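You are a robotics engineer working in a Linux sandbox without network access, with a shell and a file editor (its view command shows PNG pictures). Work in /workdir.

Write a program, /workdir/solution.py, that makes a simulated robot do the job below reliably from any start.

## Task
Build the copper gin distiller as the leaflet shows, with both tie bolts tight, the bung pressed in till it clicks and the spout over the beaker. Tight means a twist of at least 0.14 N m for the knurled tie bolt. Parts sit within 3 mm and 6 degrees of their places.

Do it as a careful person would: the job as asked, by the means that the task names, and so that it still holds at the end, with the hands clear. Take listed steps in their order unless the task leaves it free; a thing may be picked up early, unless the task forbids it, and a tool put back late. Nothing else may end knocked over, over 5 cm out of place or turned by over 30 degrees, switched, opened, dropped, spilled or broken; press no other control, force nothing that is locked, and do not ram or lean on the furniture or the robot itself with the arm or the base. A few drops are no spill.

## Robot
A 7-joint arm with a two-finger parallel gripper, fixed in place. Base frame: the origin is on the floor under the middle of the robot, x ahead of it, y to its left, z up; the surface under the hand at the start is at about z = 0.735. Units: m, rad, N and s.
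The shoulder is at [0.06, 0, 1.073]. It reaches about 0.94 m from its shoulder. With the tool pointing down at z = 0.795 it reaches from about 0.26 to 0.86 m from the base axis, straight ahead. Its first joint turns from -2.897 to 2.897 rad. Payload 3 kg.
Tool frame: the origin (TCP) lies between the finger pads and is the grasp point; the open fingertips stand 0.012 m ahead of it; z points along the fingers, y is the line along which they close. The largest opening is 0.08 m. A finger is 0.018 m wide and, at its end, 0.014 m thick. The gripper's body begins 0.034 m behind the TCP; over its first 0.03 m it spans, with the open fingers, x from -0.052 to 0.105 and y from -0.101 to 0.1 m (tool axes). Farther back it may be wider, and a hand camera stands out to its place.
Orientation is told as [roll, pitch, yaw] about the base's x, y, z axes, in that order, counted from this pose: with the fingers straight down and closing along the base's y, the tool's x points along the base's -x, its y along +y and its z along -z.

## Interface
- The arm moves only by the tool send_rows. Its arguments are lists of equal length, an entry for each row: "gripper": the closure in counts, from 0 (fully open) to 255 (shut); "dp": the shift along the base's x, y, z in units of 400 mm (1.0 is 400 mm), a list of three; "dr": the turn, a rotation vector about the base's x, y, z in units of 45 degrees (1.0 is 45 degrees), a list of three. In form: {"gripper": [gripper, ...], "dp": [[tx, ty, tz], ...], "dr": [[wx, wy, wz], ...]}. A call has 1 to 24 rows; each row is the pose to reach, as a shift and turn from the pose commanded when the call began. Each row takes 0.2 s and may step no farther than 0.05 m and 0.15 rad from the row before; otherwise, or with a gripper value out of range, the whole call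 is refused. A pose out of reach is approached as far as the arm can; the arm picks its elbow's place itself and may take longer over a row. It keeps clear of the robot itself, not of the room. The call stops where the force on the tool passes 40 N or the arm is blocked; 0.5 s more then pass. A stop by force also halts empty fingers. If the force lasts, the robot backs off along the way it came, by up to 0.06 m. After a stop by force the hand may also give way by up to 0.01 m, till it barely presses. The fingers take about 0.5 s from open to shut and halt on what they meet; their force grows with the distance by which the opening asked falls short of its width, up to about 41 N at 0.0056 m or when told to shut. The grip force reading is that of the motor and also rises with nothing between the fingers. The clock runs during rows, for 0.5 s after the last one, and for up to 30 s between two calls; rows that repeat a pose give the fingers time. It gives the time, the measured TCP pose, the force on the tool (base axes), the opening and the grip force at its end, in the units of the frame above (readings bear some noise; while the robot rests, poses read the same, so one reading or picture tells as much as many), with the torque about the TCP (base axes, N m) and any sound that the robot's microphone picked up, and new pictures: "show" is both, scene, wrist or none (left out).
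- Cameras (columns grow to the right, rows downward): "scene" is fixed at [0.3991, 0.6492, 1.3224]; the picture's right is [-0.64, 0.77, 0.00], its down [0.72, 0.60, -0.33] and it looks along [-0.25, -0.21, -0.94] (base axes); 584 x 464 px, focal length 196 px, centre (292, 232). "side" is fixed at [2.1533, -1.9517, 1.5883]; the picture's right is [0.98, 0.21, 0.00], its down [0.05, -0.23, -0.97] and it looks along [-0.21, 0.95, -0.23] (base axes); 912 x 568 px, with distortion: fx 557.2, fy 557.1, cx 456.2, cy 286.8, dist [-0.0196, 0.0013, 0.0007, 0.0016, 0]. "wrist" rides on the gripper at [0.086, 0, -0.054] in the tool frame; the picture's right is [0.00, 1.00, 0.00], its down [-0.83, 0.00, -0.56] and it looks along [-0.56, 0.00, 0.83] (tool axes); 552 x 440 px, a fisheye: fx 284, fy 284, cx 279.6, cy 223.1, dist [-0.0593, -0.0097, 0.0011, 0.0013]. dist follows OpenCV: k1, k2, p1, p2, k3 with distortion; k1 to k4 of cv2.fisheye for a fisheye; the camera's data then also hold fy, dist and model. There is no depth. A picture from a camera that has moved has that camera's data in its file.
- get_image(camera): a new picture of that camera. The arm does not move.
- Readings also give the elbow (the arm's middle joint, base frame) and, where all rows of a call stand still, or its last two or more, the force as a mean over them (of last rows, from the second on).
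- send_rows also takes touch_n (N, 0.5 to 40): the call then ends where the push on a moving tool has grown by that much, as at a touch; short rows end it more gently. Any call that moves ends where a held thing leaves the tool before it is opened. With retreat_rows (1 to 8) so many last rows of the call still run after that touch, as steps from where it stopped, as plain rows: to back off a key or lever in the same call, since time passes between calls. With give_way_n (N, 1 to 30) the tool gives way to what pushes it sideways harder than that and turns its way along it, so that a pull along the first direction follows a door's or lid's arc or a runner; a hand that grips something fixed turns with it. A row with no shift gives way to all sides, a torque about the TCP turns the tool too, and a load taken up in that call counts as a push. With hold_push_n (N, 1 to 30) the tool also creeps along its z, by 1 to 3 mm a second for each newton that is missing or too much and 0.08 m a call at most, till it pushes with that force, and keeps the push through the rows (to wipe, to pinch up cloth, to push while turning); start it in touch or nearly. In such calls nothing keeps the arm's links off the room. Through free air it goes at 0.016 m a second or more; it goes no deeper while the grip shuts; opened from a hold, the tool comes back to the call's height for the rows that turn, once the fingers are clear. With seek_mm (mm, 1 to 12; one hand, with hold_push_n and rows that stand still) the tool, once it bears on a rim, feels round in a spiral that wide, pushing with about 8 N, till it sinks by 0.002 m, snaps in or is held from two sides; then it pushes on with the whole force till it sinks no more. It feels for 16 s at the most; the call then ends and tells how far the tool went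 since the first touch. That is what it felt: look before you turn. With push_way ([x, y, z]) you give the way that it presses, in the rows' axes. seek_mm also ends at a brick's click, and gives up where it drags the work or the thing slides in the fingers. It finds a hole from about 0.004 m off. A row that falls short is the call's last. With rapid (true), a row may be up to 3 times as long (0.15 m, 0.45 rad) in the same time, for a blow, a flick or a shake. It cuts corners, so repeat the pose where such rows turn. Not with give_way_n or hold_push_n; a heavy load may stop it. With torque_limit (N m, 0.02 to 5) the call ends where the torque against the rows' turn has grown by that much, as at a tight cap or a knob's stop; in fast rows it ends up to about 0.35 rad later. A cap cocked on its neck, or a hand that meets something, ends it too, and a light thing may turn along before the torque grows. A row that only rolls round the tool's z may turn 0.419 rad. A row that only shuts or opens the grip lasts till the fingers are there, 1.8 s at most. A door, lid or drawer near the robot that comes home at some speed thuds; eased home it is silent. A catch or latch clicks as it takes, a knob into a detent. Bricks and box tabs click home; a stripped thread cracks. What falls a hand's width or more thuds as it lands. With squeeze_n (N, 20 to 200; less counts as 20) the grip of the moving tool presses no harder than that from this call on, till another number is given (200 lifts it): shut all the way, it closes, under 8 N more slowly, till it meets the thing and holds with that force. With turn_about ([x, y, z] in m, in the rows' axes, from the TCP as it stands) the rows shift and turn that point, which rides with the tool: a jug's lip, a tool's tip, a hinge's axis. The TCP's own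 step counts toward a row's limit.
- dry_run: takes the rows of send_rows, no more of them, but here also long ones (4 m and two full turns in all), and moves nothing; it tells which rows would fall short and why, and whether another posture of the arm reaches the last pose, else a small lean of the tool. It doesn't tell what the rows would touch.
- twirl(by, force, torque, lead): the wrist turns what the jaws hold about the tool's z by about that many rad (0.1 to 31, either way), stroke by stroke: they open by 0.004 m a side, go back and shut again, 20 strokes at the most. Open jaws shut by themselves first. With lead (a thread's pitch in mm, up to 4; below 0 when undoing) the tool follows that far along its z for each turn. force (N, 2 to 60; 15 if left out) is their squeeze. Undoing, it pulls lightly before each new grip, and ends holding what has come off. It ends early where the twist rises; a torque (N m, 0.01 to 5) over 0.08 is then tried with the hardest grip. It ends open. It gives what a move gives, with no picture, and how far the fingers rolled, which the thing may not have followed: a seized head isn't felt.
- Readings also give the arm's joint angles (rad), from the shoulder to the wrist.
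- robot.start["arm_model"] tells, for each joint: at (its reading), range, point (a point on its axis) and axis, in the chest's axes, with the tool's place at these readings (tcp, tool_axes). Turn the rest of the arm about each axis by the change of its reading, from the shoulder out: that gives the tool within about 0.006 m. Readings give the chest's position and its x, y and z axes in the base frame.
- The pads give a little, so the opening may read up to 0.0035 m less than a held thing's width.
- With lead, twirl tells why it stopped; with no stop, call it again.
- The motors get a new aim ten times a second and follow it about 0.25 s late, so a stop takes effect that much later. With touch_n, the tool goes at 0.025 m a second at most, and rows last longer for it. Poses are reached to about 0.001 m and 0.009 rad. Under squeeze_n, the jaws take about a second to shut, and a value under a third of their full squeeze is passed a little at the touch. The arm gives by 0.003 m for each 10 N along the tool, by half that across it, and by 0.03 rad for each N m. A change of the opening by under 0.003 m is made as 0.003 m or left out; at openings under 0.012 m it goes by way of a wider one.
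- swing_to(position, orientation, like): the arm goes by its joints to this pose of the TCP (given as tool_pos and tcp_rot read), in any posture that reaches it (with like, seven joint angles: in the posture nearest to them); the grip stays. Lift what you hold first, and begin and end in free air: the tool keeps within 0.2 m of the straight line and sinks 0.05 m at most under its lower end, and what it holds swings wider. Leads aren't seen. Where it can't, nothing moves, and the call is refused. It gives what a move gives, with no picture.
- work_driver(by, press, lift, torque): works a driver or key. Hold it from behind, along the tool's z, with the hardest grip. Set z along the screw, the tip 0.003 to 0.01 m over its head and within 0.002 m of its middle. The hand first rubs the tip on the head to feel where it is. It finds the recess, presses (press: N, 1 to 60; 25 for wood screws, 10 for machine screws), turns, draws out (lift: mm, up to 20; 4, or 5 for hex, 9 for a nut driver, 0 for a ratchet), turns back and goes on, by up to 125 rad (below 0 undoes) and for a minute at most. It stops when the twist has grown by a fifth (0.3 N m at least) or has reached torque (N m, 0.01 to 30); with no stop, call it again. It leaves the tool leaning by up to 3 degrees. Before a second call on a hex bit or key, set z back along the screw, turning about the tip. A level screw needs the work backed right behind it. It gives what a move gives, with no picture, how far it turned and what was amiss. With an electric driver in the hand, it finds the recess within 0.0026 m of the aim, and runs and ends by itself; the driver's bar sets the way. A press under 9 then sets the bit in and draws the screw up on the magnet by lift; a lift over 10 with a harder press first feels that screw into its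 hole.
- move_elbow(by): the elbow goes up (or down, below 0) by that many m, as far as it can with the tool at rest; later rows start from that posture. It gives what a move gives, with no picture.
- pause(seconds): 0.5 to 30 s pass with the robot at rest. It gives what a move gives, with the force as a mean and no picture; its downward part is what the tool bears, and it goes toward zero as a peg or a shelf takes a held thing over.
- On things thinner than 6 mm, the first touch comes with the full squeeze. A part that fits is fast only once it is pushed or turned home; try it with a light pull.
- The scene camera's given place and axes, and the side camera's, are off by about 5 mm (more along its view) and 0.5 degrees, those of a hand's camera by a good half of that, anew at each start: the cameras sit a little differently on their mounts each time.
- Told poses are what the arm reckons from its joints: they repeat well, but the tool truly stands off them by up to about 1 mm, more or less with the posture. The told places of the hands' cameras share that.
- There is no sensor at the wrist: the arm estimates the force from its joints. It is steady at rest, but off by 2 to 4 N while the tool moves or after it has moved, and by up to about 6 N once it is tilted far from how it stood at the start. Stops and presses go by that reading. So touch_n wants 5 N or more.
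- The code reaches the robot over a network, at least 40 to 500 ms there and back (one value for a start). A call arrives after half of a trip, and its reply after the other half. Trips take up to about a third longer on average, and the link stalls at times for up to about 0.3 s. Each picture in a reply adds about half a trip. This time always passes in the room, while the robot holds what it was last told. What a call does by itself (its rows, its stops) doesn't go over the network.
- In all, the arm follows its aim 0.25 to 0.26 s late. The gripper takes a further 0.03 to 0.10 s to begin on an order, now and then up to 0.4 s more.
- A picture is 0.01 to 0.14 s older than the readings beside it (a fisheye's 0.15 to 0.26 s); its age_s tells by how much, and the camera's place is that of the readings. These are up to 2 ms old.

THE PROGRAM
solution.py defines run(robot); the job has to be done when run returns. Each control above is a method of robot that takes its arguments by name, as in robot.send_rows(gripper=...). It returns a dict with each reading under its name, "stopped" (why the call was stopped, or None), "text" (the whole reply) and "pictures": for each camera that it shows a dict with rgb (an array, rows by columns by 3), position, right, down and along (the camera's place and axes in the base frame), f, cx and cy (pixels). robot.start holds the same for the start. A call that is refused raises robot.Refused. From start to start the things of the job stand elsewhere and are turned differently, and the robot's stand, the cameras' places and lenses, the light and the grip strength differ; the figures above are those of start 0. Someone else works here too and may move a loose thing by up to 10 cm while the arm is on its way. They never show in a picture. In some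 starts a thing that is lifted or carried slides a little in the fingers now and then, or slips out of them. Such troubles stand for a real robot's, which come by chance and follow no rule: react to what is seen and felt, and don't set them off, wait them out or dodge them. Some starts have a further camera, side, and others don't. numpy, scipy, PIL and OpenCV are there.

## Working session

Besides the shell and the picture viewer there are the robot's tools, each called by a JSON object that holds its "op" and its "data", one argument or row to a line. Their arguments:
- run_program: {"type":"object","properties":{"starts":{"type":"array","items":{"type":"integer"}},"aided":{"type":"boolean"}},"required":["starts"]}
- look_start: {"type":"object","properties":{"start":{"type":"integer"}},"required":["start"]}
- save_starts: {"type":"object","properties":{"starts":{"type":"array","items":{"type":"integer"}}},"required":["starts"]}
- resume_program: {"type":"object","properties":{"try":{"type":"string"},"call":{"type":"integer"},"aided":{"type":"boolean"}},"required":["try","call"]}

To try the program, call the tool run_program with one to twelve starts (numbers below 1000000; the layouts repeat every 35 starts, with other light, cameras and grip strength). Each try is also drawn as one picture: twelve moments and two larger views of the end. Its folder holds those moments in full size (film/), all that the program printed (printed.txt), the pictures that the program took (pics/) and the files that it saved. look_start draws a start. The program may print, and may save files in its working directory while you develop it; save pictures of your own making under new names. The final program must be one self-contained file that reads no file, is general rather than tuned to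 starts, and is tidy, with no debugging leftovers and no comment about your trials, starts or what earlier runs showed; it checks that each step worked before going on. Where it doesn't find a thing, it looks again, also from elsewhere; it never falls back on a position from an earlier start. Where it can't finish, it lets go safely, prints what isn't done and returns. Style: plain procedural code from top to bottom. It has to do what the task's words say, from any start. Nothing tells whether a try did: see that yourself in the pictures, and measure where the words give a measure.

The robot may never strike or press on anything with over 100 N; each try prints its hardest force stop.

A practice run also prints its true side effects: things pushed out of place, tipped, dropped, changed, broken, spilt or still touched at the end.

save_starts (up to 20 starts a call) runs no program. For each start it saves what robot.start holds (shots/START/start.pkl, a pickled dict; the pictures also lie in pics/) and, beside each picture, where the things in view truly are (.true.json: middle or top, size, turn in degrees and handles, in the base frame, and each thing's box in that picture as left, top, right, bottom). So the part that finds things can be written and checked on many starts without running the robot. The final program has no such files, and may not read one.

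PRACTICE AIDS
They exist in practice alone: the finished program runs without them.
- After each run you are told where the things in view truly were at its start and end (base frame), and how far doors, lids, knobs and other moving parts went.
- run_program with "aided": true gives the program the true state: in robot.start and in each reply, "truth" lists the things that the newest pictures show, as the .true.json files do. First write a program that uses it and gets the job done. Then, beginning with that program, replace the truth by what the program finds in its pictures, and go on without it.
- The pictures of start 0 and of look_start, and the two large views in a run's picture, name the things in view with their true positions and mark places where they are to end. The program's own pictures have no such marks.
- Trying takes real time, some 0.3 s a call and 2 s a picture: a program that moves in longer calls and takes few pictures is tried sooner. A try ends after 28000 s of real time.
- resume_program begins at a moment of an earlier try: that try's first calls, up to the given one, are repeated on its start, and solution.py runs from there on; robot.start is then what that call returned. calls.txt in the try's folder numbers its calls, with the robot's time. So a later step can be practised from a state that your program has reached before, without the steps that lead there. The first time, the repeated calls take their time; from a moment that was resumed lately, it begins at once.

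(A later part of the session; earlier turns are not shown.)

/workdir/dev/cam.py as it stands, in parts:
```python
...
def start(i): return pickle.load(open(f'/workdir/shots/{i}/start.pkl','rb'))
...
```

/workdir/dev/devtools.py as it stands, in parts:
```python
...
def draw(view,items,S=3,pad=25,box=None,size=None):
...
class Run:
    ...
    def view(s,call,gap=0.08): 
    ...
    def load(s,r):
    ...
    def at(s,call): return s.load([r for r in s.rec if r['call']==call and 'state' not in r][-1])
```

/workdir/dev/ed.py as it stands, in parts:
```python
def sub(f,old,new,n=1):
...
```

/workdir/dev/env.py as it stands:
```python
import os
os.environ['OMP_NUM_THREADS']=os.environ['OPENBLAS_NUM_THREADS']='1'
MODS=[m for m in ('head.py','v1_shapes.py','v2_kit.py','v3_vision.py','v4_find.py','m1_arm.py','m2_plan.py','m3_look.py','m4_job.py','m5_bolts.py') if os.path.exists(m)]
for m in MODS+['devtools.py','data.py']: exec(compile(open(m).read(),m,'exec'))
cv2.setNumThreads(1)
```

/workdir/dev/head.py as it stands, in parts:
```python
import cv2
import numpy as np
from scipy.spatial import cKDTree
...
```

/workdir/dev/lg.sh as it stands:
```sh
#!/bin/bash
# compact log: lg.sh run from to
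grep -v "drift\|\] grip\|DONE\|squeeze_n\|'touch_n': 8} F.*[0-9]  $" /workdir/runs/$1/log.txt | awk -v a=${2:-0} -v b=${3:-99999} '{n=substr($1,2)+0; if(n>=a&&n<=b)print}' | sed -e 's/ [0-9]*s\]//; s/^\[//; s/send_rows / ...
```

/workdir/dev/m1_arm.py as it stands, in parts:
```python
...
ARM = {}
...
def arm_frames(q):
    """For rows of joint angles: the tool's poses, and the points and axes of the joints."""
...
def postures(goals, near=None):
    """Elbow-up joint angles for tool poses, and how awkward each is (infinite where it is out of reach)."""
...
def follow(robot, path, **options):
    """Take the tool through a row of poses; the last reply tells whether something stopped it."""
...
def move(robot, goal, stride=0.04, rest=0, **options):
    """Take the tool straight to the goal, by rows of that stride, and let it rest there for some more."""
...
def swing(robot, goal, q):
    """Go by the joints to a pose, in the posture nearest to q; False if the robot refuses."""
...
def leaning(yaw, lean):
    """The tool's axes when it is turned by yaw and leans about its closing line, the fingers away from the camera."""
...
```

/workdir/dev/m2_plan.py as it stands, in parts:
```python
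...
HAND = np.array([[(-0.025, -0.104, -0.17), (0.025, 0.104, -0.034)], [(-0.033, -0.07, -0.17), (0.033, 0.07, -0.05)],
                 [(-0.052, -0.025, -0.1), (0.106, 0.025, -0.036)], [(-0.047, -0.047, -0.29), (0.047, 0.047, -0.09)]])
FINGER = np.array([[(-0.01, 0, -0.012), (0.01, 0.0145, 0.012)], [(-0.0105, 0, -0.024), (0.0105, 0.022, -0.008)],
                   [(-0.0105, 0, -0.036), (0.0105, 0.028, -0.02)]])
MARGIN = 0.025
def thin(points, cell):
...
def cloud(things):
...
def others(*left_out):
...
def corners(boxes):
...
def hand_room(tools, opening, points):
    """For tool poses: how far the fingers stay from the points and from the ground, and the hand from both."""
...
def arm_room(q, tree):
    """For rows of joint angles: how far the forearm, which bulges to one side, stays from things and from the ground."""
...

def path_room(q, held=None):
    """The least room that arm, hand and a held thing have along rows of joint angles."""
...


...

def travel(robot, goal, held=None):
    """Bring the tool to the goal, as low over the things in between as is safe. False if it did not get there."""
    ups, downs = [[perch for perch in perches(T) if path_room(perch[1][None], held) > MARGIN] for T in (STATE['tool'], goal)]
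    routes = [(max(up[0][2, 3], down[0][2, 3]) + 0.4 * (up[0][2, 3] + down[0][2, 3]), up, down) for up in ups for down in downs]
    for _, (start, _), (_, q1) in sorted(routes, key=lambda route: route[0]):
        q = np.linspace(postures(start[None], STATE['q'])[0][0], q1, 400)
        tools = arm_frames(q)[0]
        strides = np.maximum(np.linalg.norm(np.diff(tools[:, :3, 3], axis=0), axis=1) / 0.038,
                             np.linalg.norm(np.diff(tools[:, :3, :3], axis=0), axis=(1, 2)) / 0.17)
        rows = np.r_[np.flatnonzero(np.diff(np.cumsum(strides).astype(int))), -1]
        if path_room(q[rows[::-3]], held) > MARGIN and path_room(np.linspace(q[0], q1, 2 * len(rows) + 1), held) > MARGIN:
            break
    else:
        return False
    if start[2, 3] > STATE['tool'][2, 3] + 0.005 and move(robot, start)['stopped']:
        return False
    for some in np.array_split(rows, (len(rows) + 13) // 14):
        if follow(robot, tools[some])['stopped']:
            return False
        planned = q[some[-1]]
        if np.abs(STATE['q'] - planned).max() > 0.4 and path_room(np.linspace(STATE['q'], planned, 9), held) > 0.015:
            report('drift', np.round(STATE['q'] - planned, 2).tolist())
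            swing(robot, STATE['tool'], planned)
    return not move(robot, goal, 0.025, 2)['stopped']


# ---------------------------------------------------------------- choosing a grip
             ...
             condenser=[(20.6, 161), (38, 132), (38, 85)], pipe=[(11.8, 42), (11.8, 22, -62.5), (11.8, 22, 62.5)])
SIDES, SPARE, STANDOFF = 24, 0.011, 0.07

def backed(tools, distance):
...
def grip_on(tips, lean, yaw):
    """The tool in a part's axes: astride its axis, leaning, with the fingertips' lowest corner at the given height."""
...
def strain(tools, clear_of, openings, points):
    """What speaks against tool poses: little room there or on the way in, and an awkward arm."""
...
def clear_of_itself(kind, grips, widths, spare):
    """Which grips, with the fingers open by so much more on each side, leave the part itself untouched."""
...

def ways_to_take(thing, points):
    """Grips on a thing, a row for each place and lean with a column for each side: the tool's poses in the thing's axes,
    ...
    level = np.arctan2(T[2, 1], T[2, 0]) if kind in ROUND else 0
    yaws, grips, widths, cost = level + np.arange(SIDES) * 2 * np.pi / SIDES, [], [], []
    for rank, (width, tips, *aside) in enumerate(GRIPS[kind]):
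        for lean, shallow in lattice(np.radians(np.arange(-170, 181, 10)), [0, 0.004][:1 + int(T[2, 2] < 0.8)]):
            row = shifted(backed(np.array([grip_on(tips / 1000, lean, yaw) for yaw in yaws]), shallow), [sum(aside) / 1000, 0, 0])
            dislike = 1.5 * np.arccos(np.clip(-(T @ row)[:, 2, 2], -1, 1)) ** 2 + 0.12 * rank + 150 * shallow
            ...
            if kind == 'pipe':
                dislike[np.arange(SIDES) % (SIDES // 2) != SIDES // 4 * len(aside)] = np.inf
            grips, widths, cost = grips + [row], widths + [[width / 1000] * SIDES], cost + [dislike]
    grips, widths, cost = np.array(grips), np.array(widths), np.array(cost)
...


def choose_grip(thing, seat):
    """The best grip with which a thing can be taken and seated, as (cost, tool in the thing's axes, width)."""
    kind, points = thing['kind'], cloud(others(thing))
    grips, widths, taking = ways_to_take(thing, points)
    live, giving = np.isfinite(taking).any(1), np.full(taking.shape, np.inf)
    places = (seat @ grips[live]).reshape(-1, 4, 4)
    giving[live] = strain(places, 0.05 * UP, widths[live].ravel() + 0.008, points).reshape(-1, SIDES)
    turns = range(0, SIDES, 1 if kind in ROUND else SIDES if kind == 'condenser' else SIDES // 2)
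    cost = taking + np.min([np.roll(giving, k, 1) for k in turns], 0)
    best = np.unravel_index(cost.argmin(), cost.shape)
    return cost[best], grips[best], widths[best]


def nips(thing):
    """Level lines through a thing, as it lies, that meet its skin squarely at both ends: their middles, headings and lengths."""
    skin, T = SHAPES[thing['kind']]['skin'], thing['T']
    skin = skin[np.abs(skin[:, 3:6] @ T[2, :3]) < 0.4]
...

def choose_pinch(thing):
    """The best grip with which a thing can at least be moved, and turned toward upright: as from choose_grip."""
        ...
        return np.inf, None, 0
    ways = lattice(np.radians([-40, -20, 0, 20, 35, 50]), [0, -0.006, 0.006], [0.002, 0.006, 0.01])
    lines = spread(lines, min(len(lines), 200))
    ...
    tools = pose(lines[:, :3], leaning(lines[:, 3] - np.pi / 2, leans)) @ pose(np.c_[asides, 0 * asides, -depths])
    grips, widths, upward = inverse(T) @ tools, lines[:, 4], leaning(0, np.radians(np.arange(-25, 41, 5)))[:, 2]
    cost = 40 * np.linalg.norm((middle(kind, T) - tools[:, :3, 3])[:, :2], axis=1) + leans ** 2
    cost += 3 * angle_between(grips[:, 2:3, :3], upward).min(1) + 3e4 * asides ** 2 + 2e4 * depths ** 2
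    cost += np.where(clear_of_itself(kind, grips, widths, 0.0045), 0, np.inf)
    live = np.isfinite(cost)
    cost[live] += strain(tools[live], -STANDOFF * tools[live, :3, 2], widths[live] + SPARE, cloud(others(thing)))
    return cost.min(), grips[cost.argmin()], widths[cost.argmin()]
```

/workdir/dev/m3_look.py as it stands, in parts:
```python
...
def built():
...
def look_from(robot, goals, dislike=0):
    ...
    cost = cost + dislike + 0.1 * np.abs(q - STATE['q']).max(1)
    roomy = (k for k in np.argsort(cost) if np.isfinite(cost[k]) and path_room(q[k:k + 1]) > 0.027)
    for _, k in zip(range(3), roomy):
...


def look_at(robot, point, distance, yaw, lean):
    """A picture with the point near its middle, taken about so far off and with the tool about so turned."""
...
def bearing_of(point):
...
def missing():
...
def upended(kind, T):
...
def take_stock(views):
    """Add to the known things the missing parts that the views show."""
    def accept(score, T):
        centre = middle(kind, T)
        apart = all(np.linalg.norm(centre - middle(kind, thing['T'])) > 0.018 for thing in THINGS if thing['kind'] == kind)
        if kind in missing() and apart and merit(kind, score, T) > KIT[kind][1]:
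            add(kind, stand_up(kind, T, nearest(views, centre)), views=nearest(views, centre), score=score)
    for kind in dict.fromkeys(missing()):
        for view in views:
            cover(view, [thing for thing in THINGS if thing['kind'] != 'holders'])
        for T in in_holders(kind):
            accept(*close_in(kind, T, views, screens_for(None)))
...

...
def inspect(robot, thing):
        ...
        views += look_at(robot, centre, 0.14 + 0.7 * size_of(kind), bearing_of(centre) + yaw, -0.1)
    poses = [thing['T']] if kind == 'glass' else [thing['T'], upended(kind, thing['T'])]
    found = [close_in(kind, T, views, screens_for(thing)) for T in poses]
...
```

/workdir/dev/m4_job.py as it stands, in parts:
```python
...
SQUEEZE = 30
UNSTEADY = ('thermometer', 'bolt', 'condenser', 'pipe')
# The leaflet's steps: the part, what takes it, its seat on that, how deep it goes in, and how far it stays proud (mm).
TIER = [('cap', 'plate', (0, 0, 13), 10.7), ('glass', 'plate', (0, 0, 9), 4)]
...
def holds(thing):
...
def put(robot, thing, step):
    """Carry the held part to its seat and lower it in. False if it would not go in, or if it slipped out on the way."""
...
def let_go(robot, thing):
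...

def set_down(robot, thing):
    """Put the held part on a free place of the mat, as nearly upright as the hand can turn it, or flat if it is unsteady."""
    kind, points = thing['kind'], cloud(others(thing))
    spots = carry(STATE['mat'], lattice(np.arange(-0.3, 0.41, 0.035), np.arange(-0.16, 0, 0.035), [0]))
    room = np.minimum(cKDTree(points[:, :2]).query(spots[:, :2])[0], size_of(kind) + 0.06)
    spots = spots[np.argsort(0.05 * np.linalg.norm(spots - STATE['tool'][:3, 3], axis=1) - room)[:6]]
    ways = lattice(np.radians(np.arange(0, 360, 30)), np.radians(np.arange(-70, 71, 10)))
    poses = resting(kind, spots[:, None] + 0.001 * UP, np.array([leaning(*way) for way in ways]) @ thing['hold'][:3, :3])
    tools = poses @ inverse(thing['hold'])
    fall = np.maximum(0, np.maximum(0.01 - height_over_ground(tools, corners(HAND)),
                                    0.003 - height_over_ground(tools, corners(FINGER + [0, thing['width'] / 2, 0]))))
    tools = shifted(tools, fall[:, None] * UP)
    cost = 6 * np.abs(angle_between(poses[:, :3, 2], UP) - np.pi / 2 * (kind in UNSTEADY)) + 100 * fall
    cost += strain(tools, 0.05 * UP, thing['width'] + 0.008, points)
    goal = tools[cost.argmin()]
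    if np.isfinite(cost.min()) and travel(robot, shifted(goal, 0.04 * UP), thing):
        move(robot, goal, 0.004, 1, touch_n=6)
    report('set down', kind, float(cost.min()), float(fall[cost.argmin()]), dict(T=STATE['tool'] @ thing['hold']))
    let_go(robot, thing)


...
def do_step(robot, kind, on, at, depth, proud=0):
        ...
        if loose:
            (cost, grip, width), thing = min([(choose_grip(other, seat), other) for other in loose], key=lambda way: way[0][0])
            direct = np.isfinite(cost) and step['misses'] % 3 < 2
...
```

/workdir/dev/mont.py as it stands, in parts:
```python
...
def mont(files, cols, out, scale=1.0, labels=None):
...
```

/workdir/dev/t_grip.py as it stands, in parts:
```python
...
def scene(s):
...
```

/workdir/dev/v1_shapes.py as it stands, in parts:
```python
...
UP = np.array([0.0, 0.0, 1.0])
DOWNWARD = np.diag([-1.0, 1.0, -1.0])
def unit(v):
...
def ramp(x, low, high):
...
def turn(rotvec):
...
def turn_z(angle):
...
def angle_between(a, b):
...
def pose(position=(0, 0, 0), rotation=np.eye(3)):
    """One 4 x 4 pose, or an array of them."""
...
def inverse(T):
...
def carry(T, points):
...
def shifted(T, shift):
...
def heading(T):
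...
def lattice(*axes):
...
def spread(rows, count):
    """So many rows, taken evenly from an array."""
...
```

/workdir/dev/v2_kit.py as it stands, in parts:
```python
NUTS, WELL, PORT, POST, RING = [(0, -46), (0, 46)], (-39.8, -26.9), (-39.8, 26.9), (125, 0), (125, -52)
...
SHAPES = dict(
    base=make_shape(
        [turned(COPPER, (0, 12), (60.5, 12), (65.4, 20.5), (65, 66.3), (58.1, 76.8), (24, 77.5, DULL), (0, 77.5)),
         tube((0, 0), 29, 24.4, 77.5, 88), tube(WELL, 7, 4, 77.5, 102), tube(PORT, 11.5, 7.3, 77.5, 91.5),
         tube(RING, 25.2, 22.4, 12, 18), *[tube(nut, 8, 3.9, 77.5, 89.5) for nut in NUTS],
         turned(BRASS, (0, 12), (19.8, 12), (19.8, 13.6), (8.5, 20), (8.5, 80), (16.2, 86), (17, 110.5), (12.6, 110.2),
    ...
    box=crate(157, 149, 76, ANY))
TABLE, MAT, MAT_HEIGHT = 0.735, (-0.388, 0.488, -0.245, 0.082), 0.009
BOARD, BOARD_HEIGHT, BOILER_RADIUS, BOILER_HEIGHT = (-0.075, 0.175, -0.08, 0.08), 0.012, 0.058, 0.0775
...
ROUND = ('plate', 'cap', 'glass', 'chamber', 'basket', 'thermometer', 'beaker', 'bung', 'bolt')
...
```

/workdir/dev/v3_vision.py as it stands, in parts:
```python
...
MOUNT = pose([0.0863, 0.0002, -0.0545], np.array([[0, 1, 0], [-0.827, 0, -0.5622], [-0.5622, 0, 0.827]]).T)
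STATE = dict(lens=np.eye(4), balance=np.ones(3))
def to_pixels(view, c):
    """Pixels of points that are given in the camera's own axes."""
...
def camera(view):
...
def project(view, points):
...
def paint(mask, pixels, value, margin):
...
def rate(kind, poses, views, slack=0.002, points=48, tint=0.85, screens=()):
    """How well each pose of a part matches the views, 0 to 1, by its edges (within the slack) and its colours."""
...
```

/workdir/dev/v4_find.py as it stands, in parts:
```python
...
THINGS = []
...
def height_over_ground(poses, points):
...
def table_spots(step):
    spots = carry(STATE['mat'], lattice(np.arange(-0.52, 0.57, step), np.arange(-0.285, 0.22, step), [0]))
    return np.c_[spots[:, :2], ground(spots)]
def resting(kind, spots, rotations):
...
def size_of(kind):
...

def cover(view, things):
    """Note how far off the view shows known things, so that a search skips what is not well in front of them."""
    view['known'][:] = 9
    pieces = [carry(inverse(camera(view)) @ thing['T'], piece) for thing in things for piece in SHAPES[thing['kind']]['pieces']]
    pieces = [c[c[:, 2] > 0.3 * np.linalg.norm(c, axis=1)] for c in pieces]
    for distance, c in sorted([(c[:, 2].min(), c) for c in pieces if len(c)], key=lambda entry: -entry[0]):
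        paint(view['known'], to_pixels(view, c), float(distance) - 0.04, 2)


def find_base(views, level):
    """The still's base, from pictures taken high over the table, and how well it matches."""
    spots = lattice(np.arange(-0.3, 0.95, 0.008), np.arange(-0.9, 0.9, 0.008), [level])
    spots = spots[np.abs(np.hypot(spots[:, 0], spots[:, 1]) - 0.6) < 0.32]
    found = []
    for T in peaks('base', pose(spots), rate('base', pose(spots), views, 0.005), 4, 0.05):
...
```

```bash
cd /workdir/dev; F=" still d\| hold \|confirm .* True\|touch_n\| placed \|stock\|short\|pick_out True\|GRIP .* inf\|inspect"; for s in 3 11; do ./lg.sh 020_start$s 120 9999 130| grep -v "$F" | sed 's/\(found [a-z]* [^t]*tilt [0-9.]*\).*/\1/' | head -34; echo; done; grep -c short ../runs/020_start*/log.txt
```

```text
166 bung 0.0 snap
195 confirm cap False 0.32 d [0.0,0.0,0.0] [-216.6,-52.0,0.5] tilt 0.0
210 found cap 0.5312 [-252.4,16.4,0.7] tilt 2.0
233 TEST DROP cap
236 LOST cap [-206.2,-5.8,145.1] tilt 0.1
250 found cap 0.555 [-206.5,-5.4,0.5] tilt 0.6
486 TEST DROP head
489 LOST head [345.5,1.5,145.7] tilt 0.2
503 found head 0.5487 [345.7,1.4,-0.2] tilt 0.3
571 knob 0.6458 [1.1,-47.1,85.3] tilt 0.9
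609 knob 0.6437 [-0.5,45.9,85.2] tilt 0.2
643 TEST DROP pipe
646 LOST pipe [260.5,-90.2,145.1] tilt 0.8
660 found pipe 0.643 [259.4,-91.6,0.1] tilt 3.3
694 END cpu 256.2715719

191 bung 0.0002 snap
449 TEST DROP head
452 LOST head [286.4,-15.4,145.2] tilt 0.2
466 found head 0.5047 [286.7,-14.9,-1.3] tilt 0.4
540 knob 0.5999 [0.1,-46.5,85.2] tilt 0.2
579 knob 0.6029 [0.1,46.3,85.3] tilt 0.4
592 TEST DROP condenser
595 LOST condenser [415.2,-202.7,143.9] tilt 0.3
609 found condenser 0.4985 [416.1,-202.1,-0.3] tilt 0.3
656 TEST DROP pipe
659 LOST pipe [249.3,-104.5,143.8] tilt 0.3
674 found pipe 0.5213 [248.1,-102.4,-1.1] tilt 1.4
709 END cpu 305.844839712

../runs/020_start1/log.txt:1
../runs/020_start10/log.txt:13
../runs/020_start11/log.txt:21
../runs/020_start2/log.txt:1
../runs/020_start21/log.txt:24
../runs/020_start3/log.txt:21
```

```bash
cd /workdir/dev; cat devtools.py | head -50; ./lg.sh 020_start21 0 120 150| grep inspect; ./lg.sh 020_start21 330 432 100| grep "short\|confirm" | head -8; ./lg.sh 020_start1 120 142 150
```

```text
import json,glob,pickle,time
from mont import mont
np.set_printoptions(suppress=True,linewidth=170)
def loadview(f,gap=0.08):
    p=json.load(open(f[:-4]+'.json')); p['rgb']=cv2.imread(f)[...,::-1].copy(); v=make_view(p,gap); v['name']=f.split('/')[-1][:3]; v['raw']=p['rgb']; return v
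def draw(view,items,S=3,pad=25,box=None,size=None):
    E=[]
    for k,T in items:
        X=carry(T,outline(SHAPES[k],carry(inverse(T),camera(view)[:3,3]))[:,:3]); E.append(project(view,X[in_sight(view,X)]))
    uv=np.vstack(E) if E else np.zeros((0,2))
    if box is None:
        if len(uv)==0: return np.zeros((50,50,3),np.uint8)
        box=np.r_[np.maximum(uv.min(0)-pad,0),uv.max(0)+pad].astype(int)
    box=np.array(box)
    im=view['raw'][box[1]:box[3],box[0]:box[2],::-1]
    if size: S=size/max(im.shape[:2])
    im=cv2.resize(im,None,fx=S,fy=S,interpolation=cv2.INTER_CUBIC).copy()
    for p in uv:
        q=(p-box[:2]+0.5)*S-0.5; cv2.circle(im,(int(q[0]*16),int(q[1]*16)),14 if S>1.5 else 6,(0,255,0),-1,cv2.LINE_AA,4)
    return im
class Run:
    def __init__(s,name):
        s.dir=f'../runs/{name}'; d=pickle.load(open(s.dir+'/rec.pkl','rb')); s.rec=d['rec']; s.truth=d['truth']
        s.files=sorted(glob.glob(s.dir+'/pics/*_wrist.png'),key=lambda f:int(f.split('/')[-1].split('_')[0]))[1:]
        s.calls=[int(l.split()[0]) for l in open(s.dir+'/calls.txt') if 'get_image' in l]
        s.calls=s.calls[len(s.calls)-len(s.files):]
    def view(s,call,gap=0.08): 
        v=loadview(s.files[s.calls.index(call)],gap); v['call']=call; return v
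    def load(s,r):
        if 'arm' in r: STATE.update(r['state']); ARM.update(r['arm'])
        else: STATE.update(lens=r['lens'],balance=r['balance'],mat=r['mat'],tool=r['tool'],gap=r['gap'])
        THINGS[:]=[dict(t) for t in r['things']]
        if 'state' not in r: return s.view(r['call'],r['gap'])
    def at(s,call): return s.load([r for r in s.rec if r['call']==call and 'state' not in r][-1])
76 inspect cap 0.6881 [-381.9,-63.7,0.2] tilt 1.2 0.3684 [-380.2,-63.1,14.6] tilt 174.0
336 confirm plate True 0.79 d [-0.0,0.4,-0.0] [107.5,-159.0,0.4] tilt 0.0
339 confirm plate True 0.62 d [0.2,-0.0,0.3] [107.4,-158.9,0.7] tilt 0.0
349 plate short -0.0006 True
356 confirm cap True 0.58 d [0.1,1.4,-0.5] [-430.4,37.0,-8.9] tilt 0.0
359 confirm cap True 0.62 d [-0.3,0.5,0.0] [-430.5,36.4,-8.9] tilt 0.0
370 cap short 0.0114 True
374 cap short 0.0129 True
378 cap short 0.0129 True
121 hold beaker 0.59 d [-0.0,0.2,-0.0] rot [-0.0,-0.0,-0.0]
121 still d [0.1,-0.1,-0.0]
123 {'touch_n': 6} F [-1.0,-0.8,1.1] gap 0.0397 stopped in row 6
123 beaker short 0.0011 True
126 beaker placed 0.6471 [124.7,-52.2,14.0] tilt 0.0 free 0.6505 [124.7,-52.4,13.7] tilt 0.1 0.0003 0.0007
126 GRIP thermometer inf lean 170 w30 0.2s
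126 PINCH thermometer 3.5 w30 0.8s [0.8,-2.0,31.1] 40
134 confirm thermometer True 0.71 d [0.3,0.1,0.0] [538.4,36.3,-8.5] tilt 0.0
137 confirm thermometer True 0.71 d [-0.3,-0.1,-0.4] [538.2,36.1,-8.9] tilt 0.0
141 {} F [-2.2,0.4,-2.3] gap 0.0288 stopped in row 4: the force on the tool passed its limit at 45 N (the readings are from after the stop)
141 travel False 0.6s
141 set down thermometer 3.623 0.0 [534.8,21.4,91.1] tilt 4.7
```

```bash
cd /workdir/dev; cat > tmp2.py <<'EOF'
exec(open('env.py').read())
def report(*a): pass
R=Run('020_start1'); v=R.at(134); th=[t for t in THINGS if t['kind']=='thermometer'][0]
print([(t['kind'],np.round(carry(inverse(STATE['mat']),t['T'][:3,3])*1e3).tolist()) for t in THINGS if t['kind'] in('box','bin','bolt','condenser','head','chamber','leaflet')])
ims=[draw(v,[(t['kind'],t['T']) for t in THINGS if t['kind'] in('box','bolt','thermometer','condenser')],box=(0,0,552,440),size=420)]
v2=R.at(137); ims.append(draw(v2,[(t['kind'],t['T']) for t in THINGS if t['kind'] in('box','bolt','thermometer','condenser')],box=(0,0,552,440),size=420))
print(np.round(inverse(STATE['mat'])@STATE['tool'],3))
R=Run('020_start10'); r=[r for r in R.rec if r['tag']=='pick_out' and r['call']==611][0]; R.load(r)
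c=carry(STATE['mat'],[-.115,-.159,.022])
for call,gap in r['calls']:
    v=R.view(call,gap); uv=project(v,c[None])[0]; ims.append(draw(v,[],box=np.r_[np.maximum(uv-50,0),uv+50].astype(int),size=280))
v=R.view(R.calls[R.calls.index(868)-1]);uv=project(v,c[None])[0]; ims.append(draw(v,[],box=np.r_[np.maximum(uv-70,0),uv+70].astype(int),size=280))
mont(ims[:2],2,'m1.png'); mont(ims[2:],4,'m2.png')
EOF
python tmp2.py; sed -n '138,142p' ../runs/020_start1/calls.txt | cut -c1-200
```

```text
[('leaflet', [-187.0, 122.0, -11.0]), ('bin', [-616.0, 130.0, -9.0]), ('box', [482.0, 201.0, -9.0]), ('condenser', [484.0, -52.0, 0.0]), ('bolt', [400.0, 50.0, -1.0]), ('bolt', [460.0, 50.0, -0.0]), ('head', [344.0, -43.0, 0.0]), ('chamber', [235.0, 35.0, -0.0])]
[[-0.717  0.352 -0.601  0.541]
 [ 0.271  0.936  0.225  0.036]
 [ 0.642 -0.002 -0.767  0.022]
 [ 0.     0.     0.     1.   ]]
138 253.5 s send_rows
139 254.9 s send_rows
140 255.9 s send_rows
141 258.6 s send_rows
142 259.9 s send_rows
```

View /workdir/dev/m1.png

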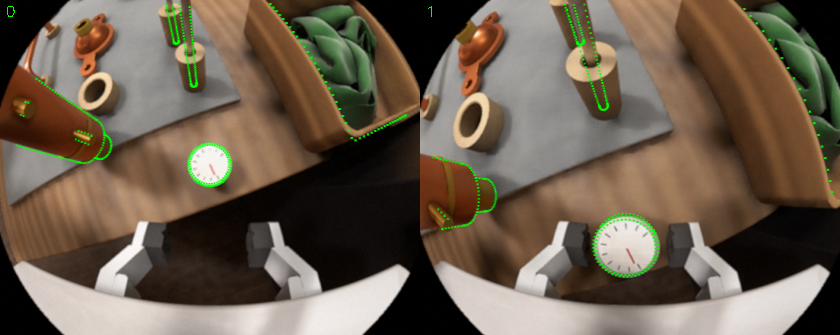

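View /workdir/dev/m2.png

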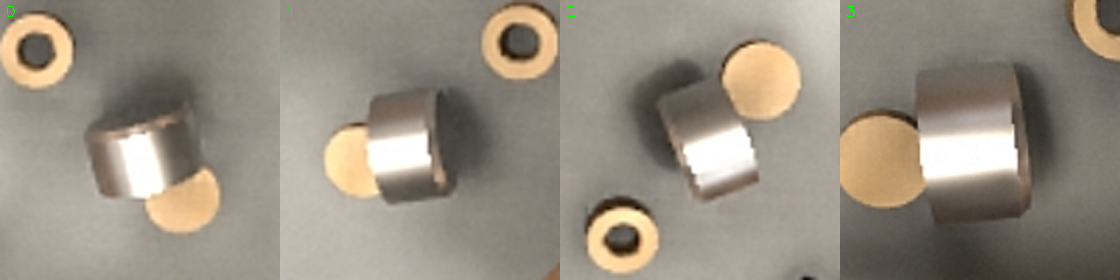

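```bash
cd /workdir/dev; cat > tmp2.py <<'EOF'
exec(open('env.py').read())
def report(*a): pass
R=Run('020_start10'); r=[r for r in R.rec if r['tag']=='pick_out' and r['call']==611][0]; R.load(r)
views=[R.view(*c) for c in r['calls']]
for v in views: cover(v,[t for t in others(*built()) if t['kind']!='holders'])
c=carry(STATE['mat'],[-.115,-.159,0]); spots=table_spots(0.005); near=spots[np.linalg.norm(spots-c,axis=1)<0.012]
def ib(T): E=inverse(STATE['mat'])@T; return np.round(middle('basket',E)*1e3).tolist(),round(np.degrees(np.arccos(E[2,2])))
T0=search('basket',views,near,headings('basket',90,0),1)[0]; print('rough true',rate('basket',T0[None],views,0.0025,36),ib(T0)); s,T=close_in('basket',T0,views); print(s,ib(T))
s2,T2=close_in('basket',upended('basket',T),views); print(s2,ib(T2))
for P in search('basket',views,spots[np.linalg.norm(spots-c,axis=1)<0.2],headings('basket',90,0),10): print(ib(P),rate('basket',P[None],views,0.0025,36).round(2),end='; ')
mont([draw(v,[('basket',T)],size=280) for v in views],3,'m1.png')
EOF
python tmp2.py
```

```text
rough true [0.37521118] ([-115.0, -155.0, 22.0], 90)
0.5169982406822157 ([-116.0, -158.0, 22.0], 90)
0.3957995618704174 ([-116.0, -158.0, 22.0], 90)
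([-185.0, -260.0, 13.0], 90) [0.41]; ([-230.0, -260.0, 13.0], 90) [0.39]; ([-265.0, -260.0, 13.0], 90) [0.38]; ([-215.0, -260.0, 13.0], 90) [0.39]; ([50.0, -265.0, 13.0], 90) [0.37]; ([-250.0, -265.0, 13.0], 90) [0.35]; ([-170.0, -260.0, 13.0], 90) [0.37]; ([35.0, -265.0, 13.0], 90) [0.36]; ([-115.0, -155.0, 22.0], 90) [0.38]; ([20.0, -265.0, 13.0], 90) [0.35]; 
```

View /workdir/dev/m1.png

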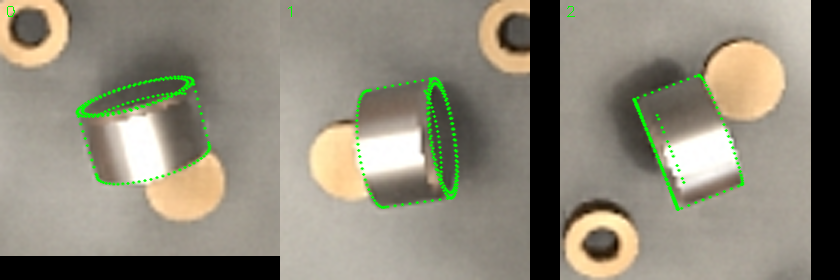

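```bash
cd /workdir/dev; cat > tmp2.py <<'EOF'
exec(open('env.py').read())
def report(*a): pass
R=Run('020_start1'); r=[r for r in R.rec if r['tag']=='state' and r['call']==126][0]; R.load(r)
t=[t for t in THINGS if t['kind']=='thermometer'][0]; pts=cloud(others(t))
g,w,c=ways_to_take(t,pts); print(np.isfinite(c).sum(), np.linalg.norm(t['T'][:2,3]))
for lean in range(-60,61,10):
    tools=np.array([t['T']@grip_on(0.023,np.radians(lean),y) for y in np.arange(72)*np.pi/36])
    f,tp,h=hand_room(tools,0.041,pts); q,a=postures(tools); q2,a2=postures(backed(tools,STANDOFF)); h2=np.min([hand_room(backed(tools,STANDOFF*s),0.041,pts)[2] for s in (0,.3,.65)],0)
    ar=arm_room(q,cKDTree(pts))
    print(lean,''.join('#' if hh<.004 else 'r' if not np.isfinite(x+y) else 'a' if z<.01 else str(min(9,int(hh*1000/3))) for hh,x,y,z in zip(h2,a,a2,ar)))
EOF
python tmp2.py
```

```text
0 0.7970073502740166
-60 #########################################################rrrrr##########
-50 ##########################################################rrrr##########
-40 ###########################################################rr###########
-30 #####r##################################################################
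-20 ########################################################################
-10 ########################################################################
0 ##############a#########################################################
10 ######################################1#################################
20 ########################################################################
30 ########################################################################
40 ########################################################################
50 ########################################################################
60 ########################################################################
```

```bash
cd /workdir/dev; cat > tmp.py <<'EOF'
from ed import *
# ---- cover
sub('v2_kit.py',"TABLE, MAT, MAT_HEIGHT = 0.735, (-0.388, 0.488, -0.245, 0.082), 0.009","TABLE, TABLE_FRONT, MAT, MAT_HEIGHT = 0.735, -0.285, (-0.388, 0.488, -0.245, 0.082), 0.009")
sub('v4_find.py',"np.arange(-0.285, 0.22, step)","np.arange(TABLE_FRONT, 0.22, step)")
put('v4_find.py','cover','''
def cover(view, things):
    """Note how far off the view shows known things, so that a search skips what is not well in front of them,
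    and blank the long edges of mat and table, between which anything would seem to lie."""
    view['known'][:] = 9
    pieces = [carry(inverse(camera(view)) @ thing['T'], piece) for thing in things for piece in SHAPES[thing['kind']]['pieces']]
    pieces = [c[c[:, 2] > 0.3 * np.linalg.norm(c, axis=1)] for c in pieces]
    for distance, c in sorted([(c[:, 2].min(), c) for c in pieces if len(c)], key=lambda entry: -entry[0]):
        paint(view['known'], to_pixels(view, c), float(distance) - 0.04, 2)
    for y, z, x0, x1 in ((MAT[2], -0.003, *MAT[:2]), (MAT[3], 0, *MAT[:2]), (TABLE_FRONT, -MAT_HEIGHT, -0.7, 0.6)):
        c = carry(inverse(camera(view)) @ STATE['mat'], lattice(np.linspace(x0, x1, 90), [y], [z]))
        line = to_pixels(view, c[c[:, 2] > 0.3 * np.linalg.norm(c, axis=1)])
        cv2.polylines(view['mask'], [np.round(line).astype(np.int32)], False, 0, 7)
''')
sub('m3_look.py',"""                accept(score, T)
""","""                accept(score, T)
    for view in views:
        cover(view, [])
""")
sub('m3_look.py',"""    poses = [thing['T']] if kind == 'glass'""","""    for view in views:
        cover(view, [])
    poses = [thing['T']] if kind == 'glass'""")
# ---- perches
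put('m2_plan.py','path_room','''
def room_at(q, held=None, cruising=True):
    """For rows of joint angles, the least room that arm, hand and a held thing have. Cruising, they also keep
    over the height of tall parts whose place isn't known."""
    points, tools = thin(cloud(others(held)), 0.007), arm_frames(q)[0]
    tree = cKDTree(points)
    fingers, tips, hand = hand_room(tools, STATE['gap'], points)
    floor = 0.175 * bool(cruising and {'bolt', 'condenser'} & set(missing()))
    room = [arm_room(q, tree), fingers, tips - floor, hand]
    if held:
        load = thin(carry(held['hold'], SHAPES[held['kind']]['hull']), 0.008)
        places = (tools[:, :3, :3] @ load.T + tools[:, :3, 3:]).transpose(0, 2, 1)
        room += [height_over_ground(tools, load) - floor, tree.query(places, distance_upper_bound=0.05)[0].min(1)]
    return np.min(room, 0)
''')
put('m2_plan.py','perches','''
def perches(T, held):
    """Ways up from T into free air, one for each height, that swerve in or out as far as the arm and things nearby
    need: each as its poses and the joint angles at its top."""
    cells = np.array([(level, side) for level in range(14) for side in range(-8, 9) if abs(side) <= level])
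    goals = shifted(T, cells @ [0.03 * UP, 0.018 * unit((T[:3, 3] - ARM['points'][0]) * [1, 1, 0])])
    q, cost = postures(goals)
    room = room_at(q, held, False)
    cost = 0.3 * cost + 5 * ramp(room, 0.015, 0) ** 2 + np.where((room > 0.005) | (cells[:, 1] == 0), 0, np.inf)
    ways, best = {0: (0, [0])}, [[0]]
    for level in range(1, 14):
        ways = {side: min((total + cost[k] + 0.12 * abs(side - below), way + [k])
                          for below, (total, way) in ways.items() if abs(side - below) <= 1)
                for k, (height, side) in enumerate(cells) if height == level}
        best += [way for total, way in [min(ways.values())] if np.isfinite(total)]
    tops = [way[-1] for way in best]
    return [(goals[way], q[way[-1]]) for way, room in zip(best, room_at(q[tops], held)) if room > MARGIN]
''')
put('m2_plan.py','travel','''
def travel(robot, goal, held=None):
    """Bring the tool to the goal, as low over the things in between as is safe. False if it did not get there."""
    routes = [(up, down, q1) for (up, _), (down, q1) in product(perches(STATE['tool'], held), perches(goal, held))]
    tops = np.array([(up[-1, 2, 3], down[-1, 2, 3]) for up, down, _ in routes]).reshape(-1, 2)
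    for k in np.argsort(tops.max(1) + 0.4 * tops.sum(1)):
        up, down, q1 = routes[k]
        q = np.linspace(postures(up[-1:], STATE['q'])[0][0], q1, 400)
        tools = arm_frames(q)[0]
        strides = np.maximum(np.linalg.norm(np.diff(tools[:, :3, 3], axis=0), axis=1) / 0.038,
                             np.linalg.norm(np.diff(tools[:, :3, :3], axis=0), axis=(1, 2)) / 0.17)
        rows = np.r_[np.flatnonzero(np.diff(np.cumsum(strides).astype(int))), -1]
        if all(room_at(some, held).min() > MARGIN for some in (q[rows[::-3]], np.linspace(q[0], q1, 2 * len(rows) + 1))):
            break
    else:
        return False
    if len(up) > 1 and follow(robot, up[1:])['stopped']:
        return False
    for some in np.array_split(rows, (len(rows) + 13) // 14):
        if follow(robot, tools[some])['stopped']:
            return False
        planned = q[some[-1]]
        if np.abs(STATE['q'] - planned).max() > 0.4 and room_at(np.linspace(STATE['q'], planned, 9), held).min() > 0.015:
            swing(robot, STATE['tool'], planned)
    return not follow(robot, np.vstack([down[::-1], [goal, goal]]))['stopped']
''')
sub('head.py',"import cv2\n","from itertools import product\n\nimport cv2\n")
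sub('m3_look.py',"path_room(q[k:k + 1]) > 0.027","room_at(q[k:k + 1])[0] > 0.027")
# ---- releases
sub('m2_plan.py','''def choose_pinch(''','''def releases(kind, holds):
    """For a part's poses in the tool (rows) and the hand's leans (columns): how far it would drop when let go as low as the
    hand can get, and what speaks against that. It should end upright, or else on its side, but not upside down again."""
    ups, hull = leaning(0, LEANS)[:, 2], spread(SHAPES[kind]['hull'][::-1], 100)
    part = (ups @ holds[:, :3, :3] @ hull.T).min(-1) + holds[:, :3, 3] @ ups.T
    fall = np.maximum(0, part - np.minimum((ups @ corners(HAND).T).min(1) - 0.008, (ups @ corners(FINGER).T).min(1) - 0.003))
    tilt = angle_between(holds[:, None, :3, 2], ups)
    ill = np.where((tilt > 0.06) & (kind in UNSTEADY), 0.5 + np.abs(tilt - 1.4), tilt)
    return fall, 100 * fall + 3 * ill + 15 * np.maximum(0, tilt - 1.5) + LEANS ** 2


def choose_pinch(''')
sub('m2_plan.py',"np.radians([-40, -20, 0, 20, 35, 50])","np.radians([-55, -45, -35, -20, 0, 15, 25, 35])")
sub('m2_plan.py',"""    grips, widths, upward = inverse(T) @ tools, lines[:, 4], leaning(0, np.radians(np.arange(-25, 41, 5)))[:, 2]
""","""    grips, widths = inverse(T) @ tools, lines[:, 4]
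""")
sub('m2_plan.py',"""    cost += 3 * angle_between(grips[:, 2:3, :3], upward).min(1) + 3e4 * asides ** 2 + 2e4 * depths ** 2
    cost += np.where(clear_of_itself(kind, grips, widths, 0.0045), 0, np.inf)
    live = np.isfinite(cost)
""","""    cost += np.where(clear_of_itself(kind, grips, widths, 0.0045), 3e4 * asides ** 2 + 2e4 * depths ** 2, np.inf)
    live = np.isfinite(cost)
    cost[live] += releases(kind, inverse(grips[live]))[1].min(1)
""")
sub('m2_plan.py',"SIDES, SPARE, STANDOFF = 24, 0.011, 0.07","UNSTEADY = ('thermometer', 'bolt', 'condenser', 'pipe')\nSPARE, STANDOFF, LEANS = 0.011, 0.07, np.radians(np.arange(-75, 56, 5))")
sub('m4_job.py',"UNSTEADY = ('thermometer', 'bolt', 'condenser', 'pipe')\n","")
put('m4_job.py','set_down','''
def set_down(robot, thing):
    """Put the held part on a free place of the mat, turned as well as the hand can, and so that it won't roll off."""
    kind, points = thing['kind'], cloud(others(thing))
    spots = carry(STATE['mat'], lattice(np.arange(-0.3, 0.41, 0.035), np.arange(-0.16, -0.05, 0.035), [0]))
    room = np.minimum(cKDTree(points[:, :2]).query(spots[:, :2])[0], size_of(kind) + 0.09)
    far = np.abs(np.linalg.norm(spots[:, :2], axis=1) - 0.56)
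    spots = spots[np.argsort(0.03 * np.linalg.norm(spots - STATE['tool'][:3, 3], axis=1) + 0.15 * far - room)[:6]]
    (falls,), (ills,) = releases(kind, thing['hold'][None])
    which, yaws, leans = lattice(range(len(spots)), np.radians(np.arange(0, 360, 30)), range(len(LEANS))).T
    which, leans = which.astype(int), leans.astype(int)
    rotations = leaning(heading(STATE['mat']) + yaws, LEANS[leans]) @ thing['hold'][:3, :3]
    tools = resting(kind, spots[which] + (0.001 + falls[leans, None]) * UP, rotations) @ inverse(thing['hold'])
    cost = ills[leans] + np.cos(yaws) ** 2 + strain(tools, 0.05 * UP, thing['width'] + 0.008, points)
    goal = tools[cost.argmin()]
    if np.isfinite(cost.min()) and travel(robot, shifted(goal, 0.04 * UP), thing):
        move(robot, goal, 0.004, 1, touch_n=6)
    report('set down', kind, float(cost.min()), float(falls[leans[cost.argmin()]]), dict(T=STATE['tool'] @ thing['hold']))
    let_go(robot, thing)
''')
# ---- finer direct search
sub('m2_plan.py',"def ways_to_take(thing, points):","def ways_to_take(thing, points, sides):")
sub('m2_plan.py',"level + np.arange(SIDES) * 2 * np.pi / SIDES","level + np.arange(sides) * 2 * np.pi / sides")
sub('m2_plan.py',"np.arange(-170, 181, 10)), [0, 0.004]","np.arange(-170, 181, 10 if sides < 30 else 5)), [0, 0.004]")
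sub('m2_plan.py',"backed(np.array([grip_on(tips / 1000, lean, yaw) for yaw in yaws]), shallow)","backed(pose(rotation=turn_z(yaws)) @ grip_on(tips / 1000, lean, 0), shallow)")
sub('m2_plan.py',"np.arange(SIDES) % (SIDES // 2) != SIDES // 4 * len(aside)","np.arange(sides) % (sides // 2) != sides // 4 * len(aside)")
sub('m2_plan.py',"[[width / 1000] * SIDES]","[[width / 1000] * sides]")
put('m2_plan.py','choose_grip','''
def choose_grip(thing, seat):
    """The best grip with which a thing can be taken and seated, as (cost, tool in the thing's axes, width)."""
    kind, points = thing['kind'], cloud(others(thing))
    for sides in (24, 72):
        grips, widths, taking = ways_to_take(thing, points, sides)
        live, giving = np.isfinite(taking).any(1), np.full(taking.shape, np.inf)
        places = (seat @ grips[live]).reshape(-1, 4, 4)
        giving[live] = strain(places, 0.05 * UP, widths[live].ravel() + 0.008, points).reshape(-1, sides)
        turns = range(0, sides, 1 if kind in ROUND else sides if kind == 'condenser' else sides // 2)
        cost = taking + np.min([np.roll(giving, k, 1) for k in turns], 0)
        if cost.min() < 7:
            break
    best = np.unravel_index(cost.argmin(), cost.shape)
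    return cost[best], grips[best], widths[best]
''')
EOF
python tmp.py; cat > fake.py <<'EOF'
class Fake:
    class Refused(Exception): pass
    def __init__(s,held=None): s.rooms=[]; s.held=held; s.n=0
    def rep(s,T,q): return dict(tool_pos=T[:3,3],tcp_rot=Rotation.from_matrix(T[:3,:3]@DOWNWARD).as_euler('xyz'),finger_gap=STATE['gap'],stopped=None,text='',**{'joint angles':q})
    def send_rows(s,gripper,dp,dr,**k):
        T0=STATE['tool']; P=pose(T0[:3,3]+0.4*np.array(dp),turn(np.array(dr)*np.pi/4)@T0[:3,:3]); A=np.vstack([T0[None],P])
        assert np.linalg.norm(np.diff(A[:,:3,3],axis=0),axis=1).max()<0.05 and np.linalg.norm(Rotation.from_matrix(A[1:,:3,:3]@A[:-1,:3,:3].transpose(0,2,1)).as_rotvec(),axis=1).max()<0.15
        q=STATE['q']; Q=[]
        for T in P: q=postures(T[None],q)[0][0]; Q.append(q)
        s.rooms.append(np.round(room_at(np.array(Q),s.held,False)*1000).astype(int).tolist()); s.n+=len(P); return s.rep(P[-1],q)
    def swing_to(s,position,orientation,like): return s.rep(STATE['tool'],np.array(like))
EOF
cat > tmp2.py <<'EOF'
exec(open('env.py').read()); exec(open('fake.py').read())
def report(*a): print(a[:4])
def snap(r): return 1
R=Run('020_start1'); r=[r for r in R.rec if r['tag']=='state' and r['call']==126][0]; R.load(r)
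t=[t for t in THINGS if t['kind']=='thermometer'][0]; t0=time.time()
seat=built()[0]['T']@pose([WELL[0]/1e3,WELL[1]/1e3,.078]); c,G,w=choose_grip(t,seat); print(c,time.time()-t0,np.round(inverse(STATE['mat'])@t['T']@G,2)[:3])
f=Fake(); STATE['gap']=w+SPARE; t0=time.time(); print(travel(f,backed(t['T']@G,STANDOFF)),f.rooms,time.time()-t0)
c,G,w=choose_pinch(t); print(c,np.round(inverse(STATE['mat'])@t['T']@G,2)[:3])
R.at(137); t=[t for t in THINGS if t['kind']=='thermometer'][0]; t['hold']=inverse(STATE['tool'])@t['T']; t['width']=.03; STATE['gap']=.03; STATE['tool']=shifted(STATE['tool'],.025*UP); STATE['q']=postures(STATE['tool'][None])[0][0]
f=Fake(t); set_down(f,t); print(f.rooms)
THINGS[:]=others(t); v=R.view(251); STATE['tool']=v['told']@inverse(MOUNT); STATE['q']=postures(STATE['tool'][None])[0][0]; print(np.round((inverse(STATE['mat'])@STATE['tool'])[:3],2)); STATE['gap']=.037
c=carry(STATE['mat'],[.523,.07,.006]); f=Fake(); print(look_at(f,c,0.157,bearing_of(c),-0.1),f.rooms)
EOF
python tmp2.py
```

```text
2.742630484002293 1.291527509689331 [[ 0.57  0.82 -0.1   0.54]
 [ 0.81 -0.58 -0.14  0.04]
 [-0.17  0.   -0.98  0.03]]
True [[36, 61], [50, 51, 68, 76, 75, 46, 31, 32], [36, 35, 35, 41, 48, 56, 60], [60, 43, 35, 15, 11, 11, 11]] 0.6523973941802979
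3.067600158295005 [[-0.78  0.3  -0.55  0.54]
 [ 0.25  0.95  0.17  0.04]
 [ 0.57  0.   -0.82  0.02]]
('set down', 'thermometer', 2.442112949144997, 0.0)
[[16, 16, 25, 42, 60, 77, 95], [83, 72, 43, 33, 28, 29, 32, 26, 27, 37, 40], [38, 39, 43, 48, 56, 68, 68, 63, 62, 64], [64, 52, 47, 32, 14, 14, 14], [11, 9, 7, 5, 4, 6, 6, 8, 8, 5, 1, 1], [1], [9, 6, 4, 8, 14, 14]]
[[-0.86  0.21 -0.47  0.57]
 [ 0.18  0.98  0.1  -0.02]
 [ 0.48  0.   -0.88  0.13]]
[1] [[36, 38, 42, 46, 46, 40, 37], [37, 37, 37]]
```

```bash
cd /workdir/dev; cat > tmp2.py <<'EOF'
exec(open('env.py').read())
R=Run('020_start1'); r=[r for r in R.rec if r['tag']=='pick_out' and r['call']==279][0]; R.load(r)
print([l.split()[0]+l.split()[-1][:1] for l in open(R.dir+'/calls.txt')][244:263])
ims=[]
for c in [c for c in R.calls if 245<c<268]:
    v=R.view(c); T=inverse(STATE['mat'])@v['told']@inverse(MOUNT); print(c,np.round(T[:3,3]*1e3),np.round(T[:3,0],2),np.round(T[:3,2],2))
    ims.append(draw(v,[(t['kind'],t['T']) for t in THINGS if t['kind'] in('box','bolt','condenser')],box=(0,0,552,440),size=300))
ims.append(cv2.resize(cv2.imread(glob.glob(R.dir+'/pics/*_scene.png')[0]),(378,300)))
mont(ims[-4:],4,'m1.png')
EOF
python tmp2.py; ls ../runs/020_start1/film | head -20 | tr '\n' ' '
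```

```text
['245s', '246s', '247g', '248s', '249s', '250s', '251g', '252s', '253s', '254g', '255s', '256s', '257s', '258s', '259s', '260s', '261s', '262g', '263s']
247 [550. -21. 174.] [ 0.9  -0.43 -0.1 ] [-0.09  0.04 -0.99]
251 [572. -16. 128.] [-0.86  0.18  0.48] [-0.47  0.1  -0.88]
254 [520.  84. 180.] [-0.5  -0.86  0.1 ] [-0.05 -0.09 -0.99]
262 [518.  94. 180.] [-0.79  0.61  0.09] [-0.07  0.06 -1.  ]
267 [459.  56. 234.] [-0.45 -0.88  0.11] [-0.05 -0.09 -0.99]
00_0s.png 01_54s.png 02_133s.png 03_192s.png 04_299s.png 05_477s.png 06_765s.png 07_1009s.png 08_1245s.png 09_1455s.png 10_1806s.png 11_2210s.png 
```

View /workdir/dev/m1.png

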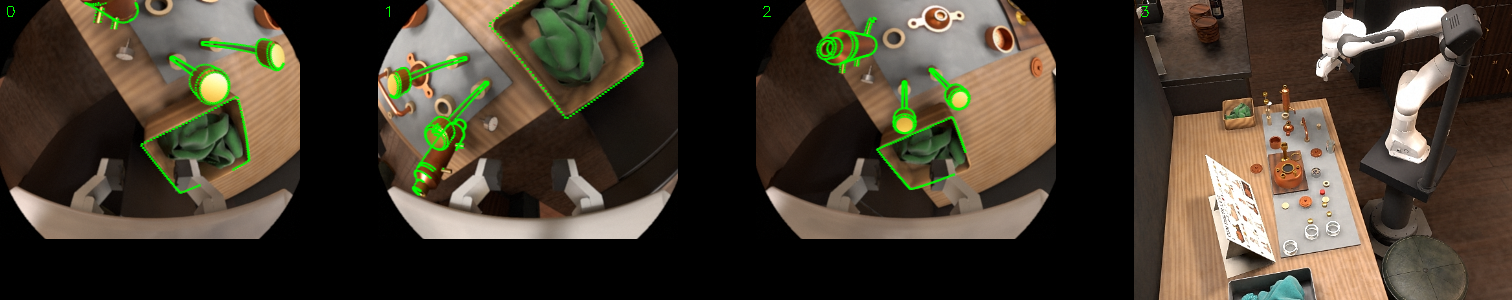

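```bash
cd /workdir/dev; cat > tmp2.py <<'EOF'
exec(open('t_grip.py').read().split("if __name__")[0])
ims=[]
def pin(p,X):
    c=(X-p['position'])@np.array([p['right'],p['down'],p['along']]).T; ok=c[:,2]>0.1
    return (c[:,:2]/c[:,2:]*p['f']+[p['cx'],p['cy']])[ok]
for s in (1,0,4):
    scene(s); d=pickle.load(open(f'../shots/{s}/start.pkl','rb')); print(s,{k:np.round(carry(inverse(STATE['mat']),p['position']),2).tolist() for k,p in d['pictures'].items()},np.round(carry(inverse(STATE['mat']),[0,0,0]),2))
    for cam in ('scene','side'):
        if cam not in d['pictures'] or (s,cam) not in ((1,'scene'),(0,'side')): continue
        p=d['pictures'][cam]; im=p['rgb'][...,::-1].copy(); im=np.uint8(255*(im/255)**0.55)
        if cam=='side': S=2.2; c=pin(p,carry(STATE['mat'],[[.3,0,0]]))[0].astype(int); o=np.maximum(c-[170,130],0); im=im[o[1]:o[1]+260,o[0]:o[0]+340]
        else: S=1.3; o=np.zeros(2)
        im=cv2.resize(im,None,fx=S,fy=S)
        for x,col in ((.565,(0,255,0)),(.7,(0,255,255)),(.9,(0,0,255))):
            for q in pin(p,carry(STATE['mat'],lattice([x],np.arange(-.3,.61,.1),[-.009]))): cv2.circle(im,tuple(((q-o)*S).astype(int).tolist()),2,col,-1)
        ims.append(im)
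mont(ims,2,'m1.png')
EOF
python tmp2.py
```

```text
1 {'scene': [-1.24, 0.08, 1.48], 'wrist': [0.2, -0.31, 0.44], 'side': [-1.51, -1.0, 0.9]} [ 0.09 -0.62 -0.74]
0 {'scene': [-0.09, 0.17, 0.58], 'wrist': [-0.27, -0.22, 0.35], 'side': [2.99, -0.43, 0.84]} [ 0.09 -0.57 -0.74]
4 {'scene': [-1.32, 0.13, 1.46], 'wrist': [-0.01, -0.17, 0.37], 'side': [-1.94, -1.17, 1.41]} [ 0.19 -0.47 -0.74]
```

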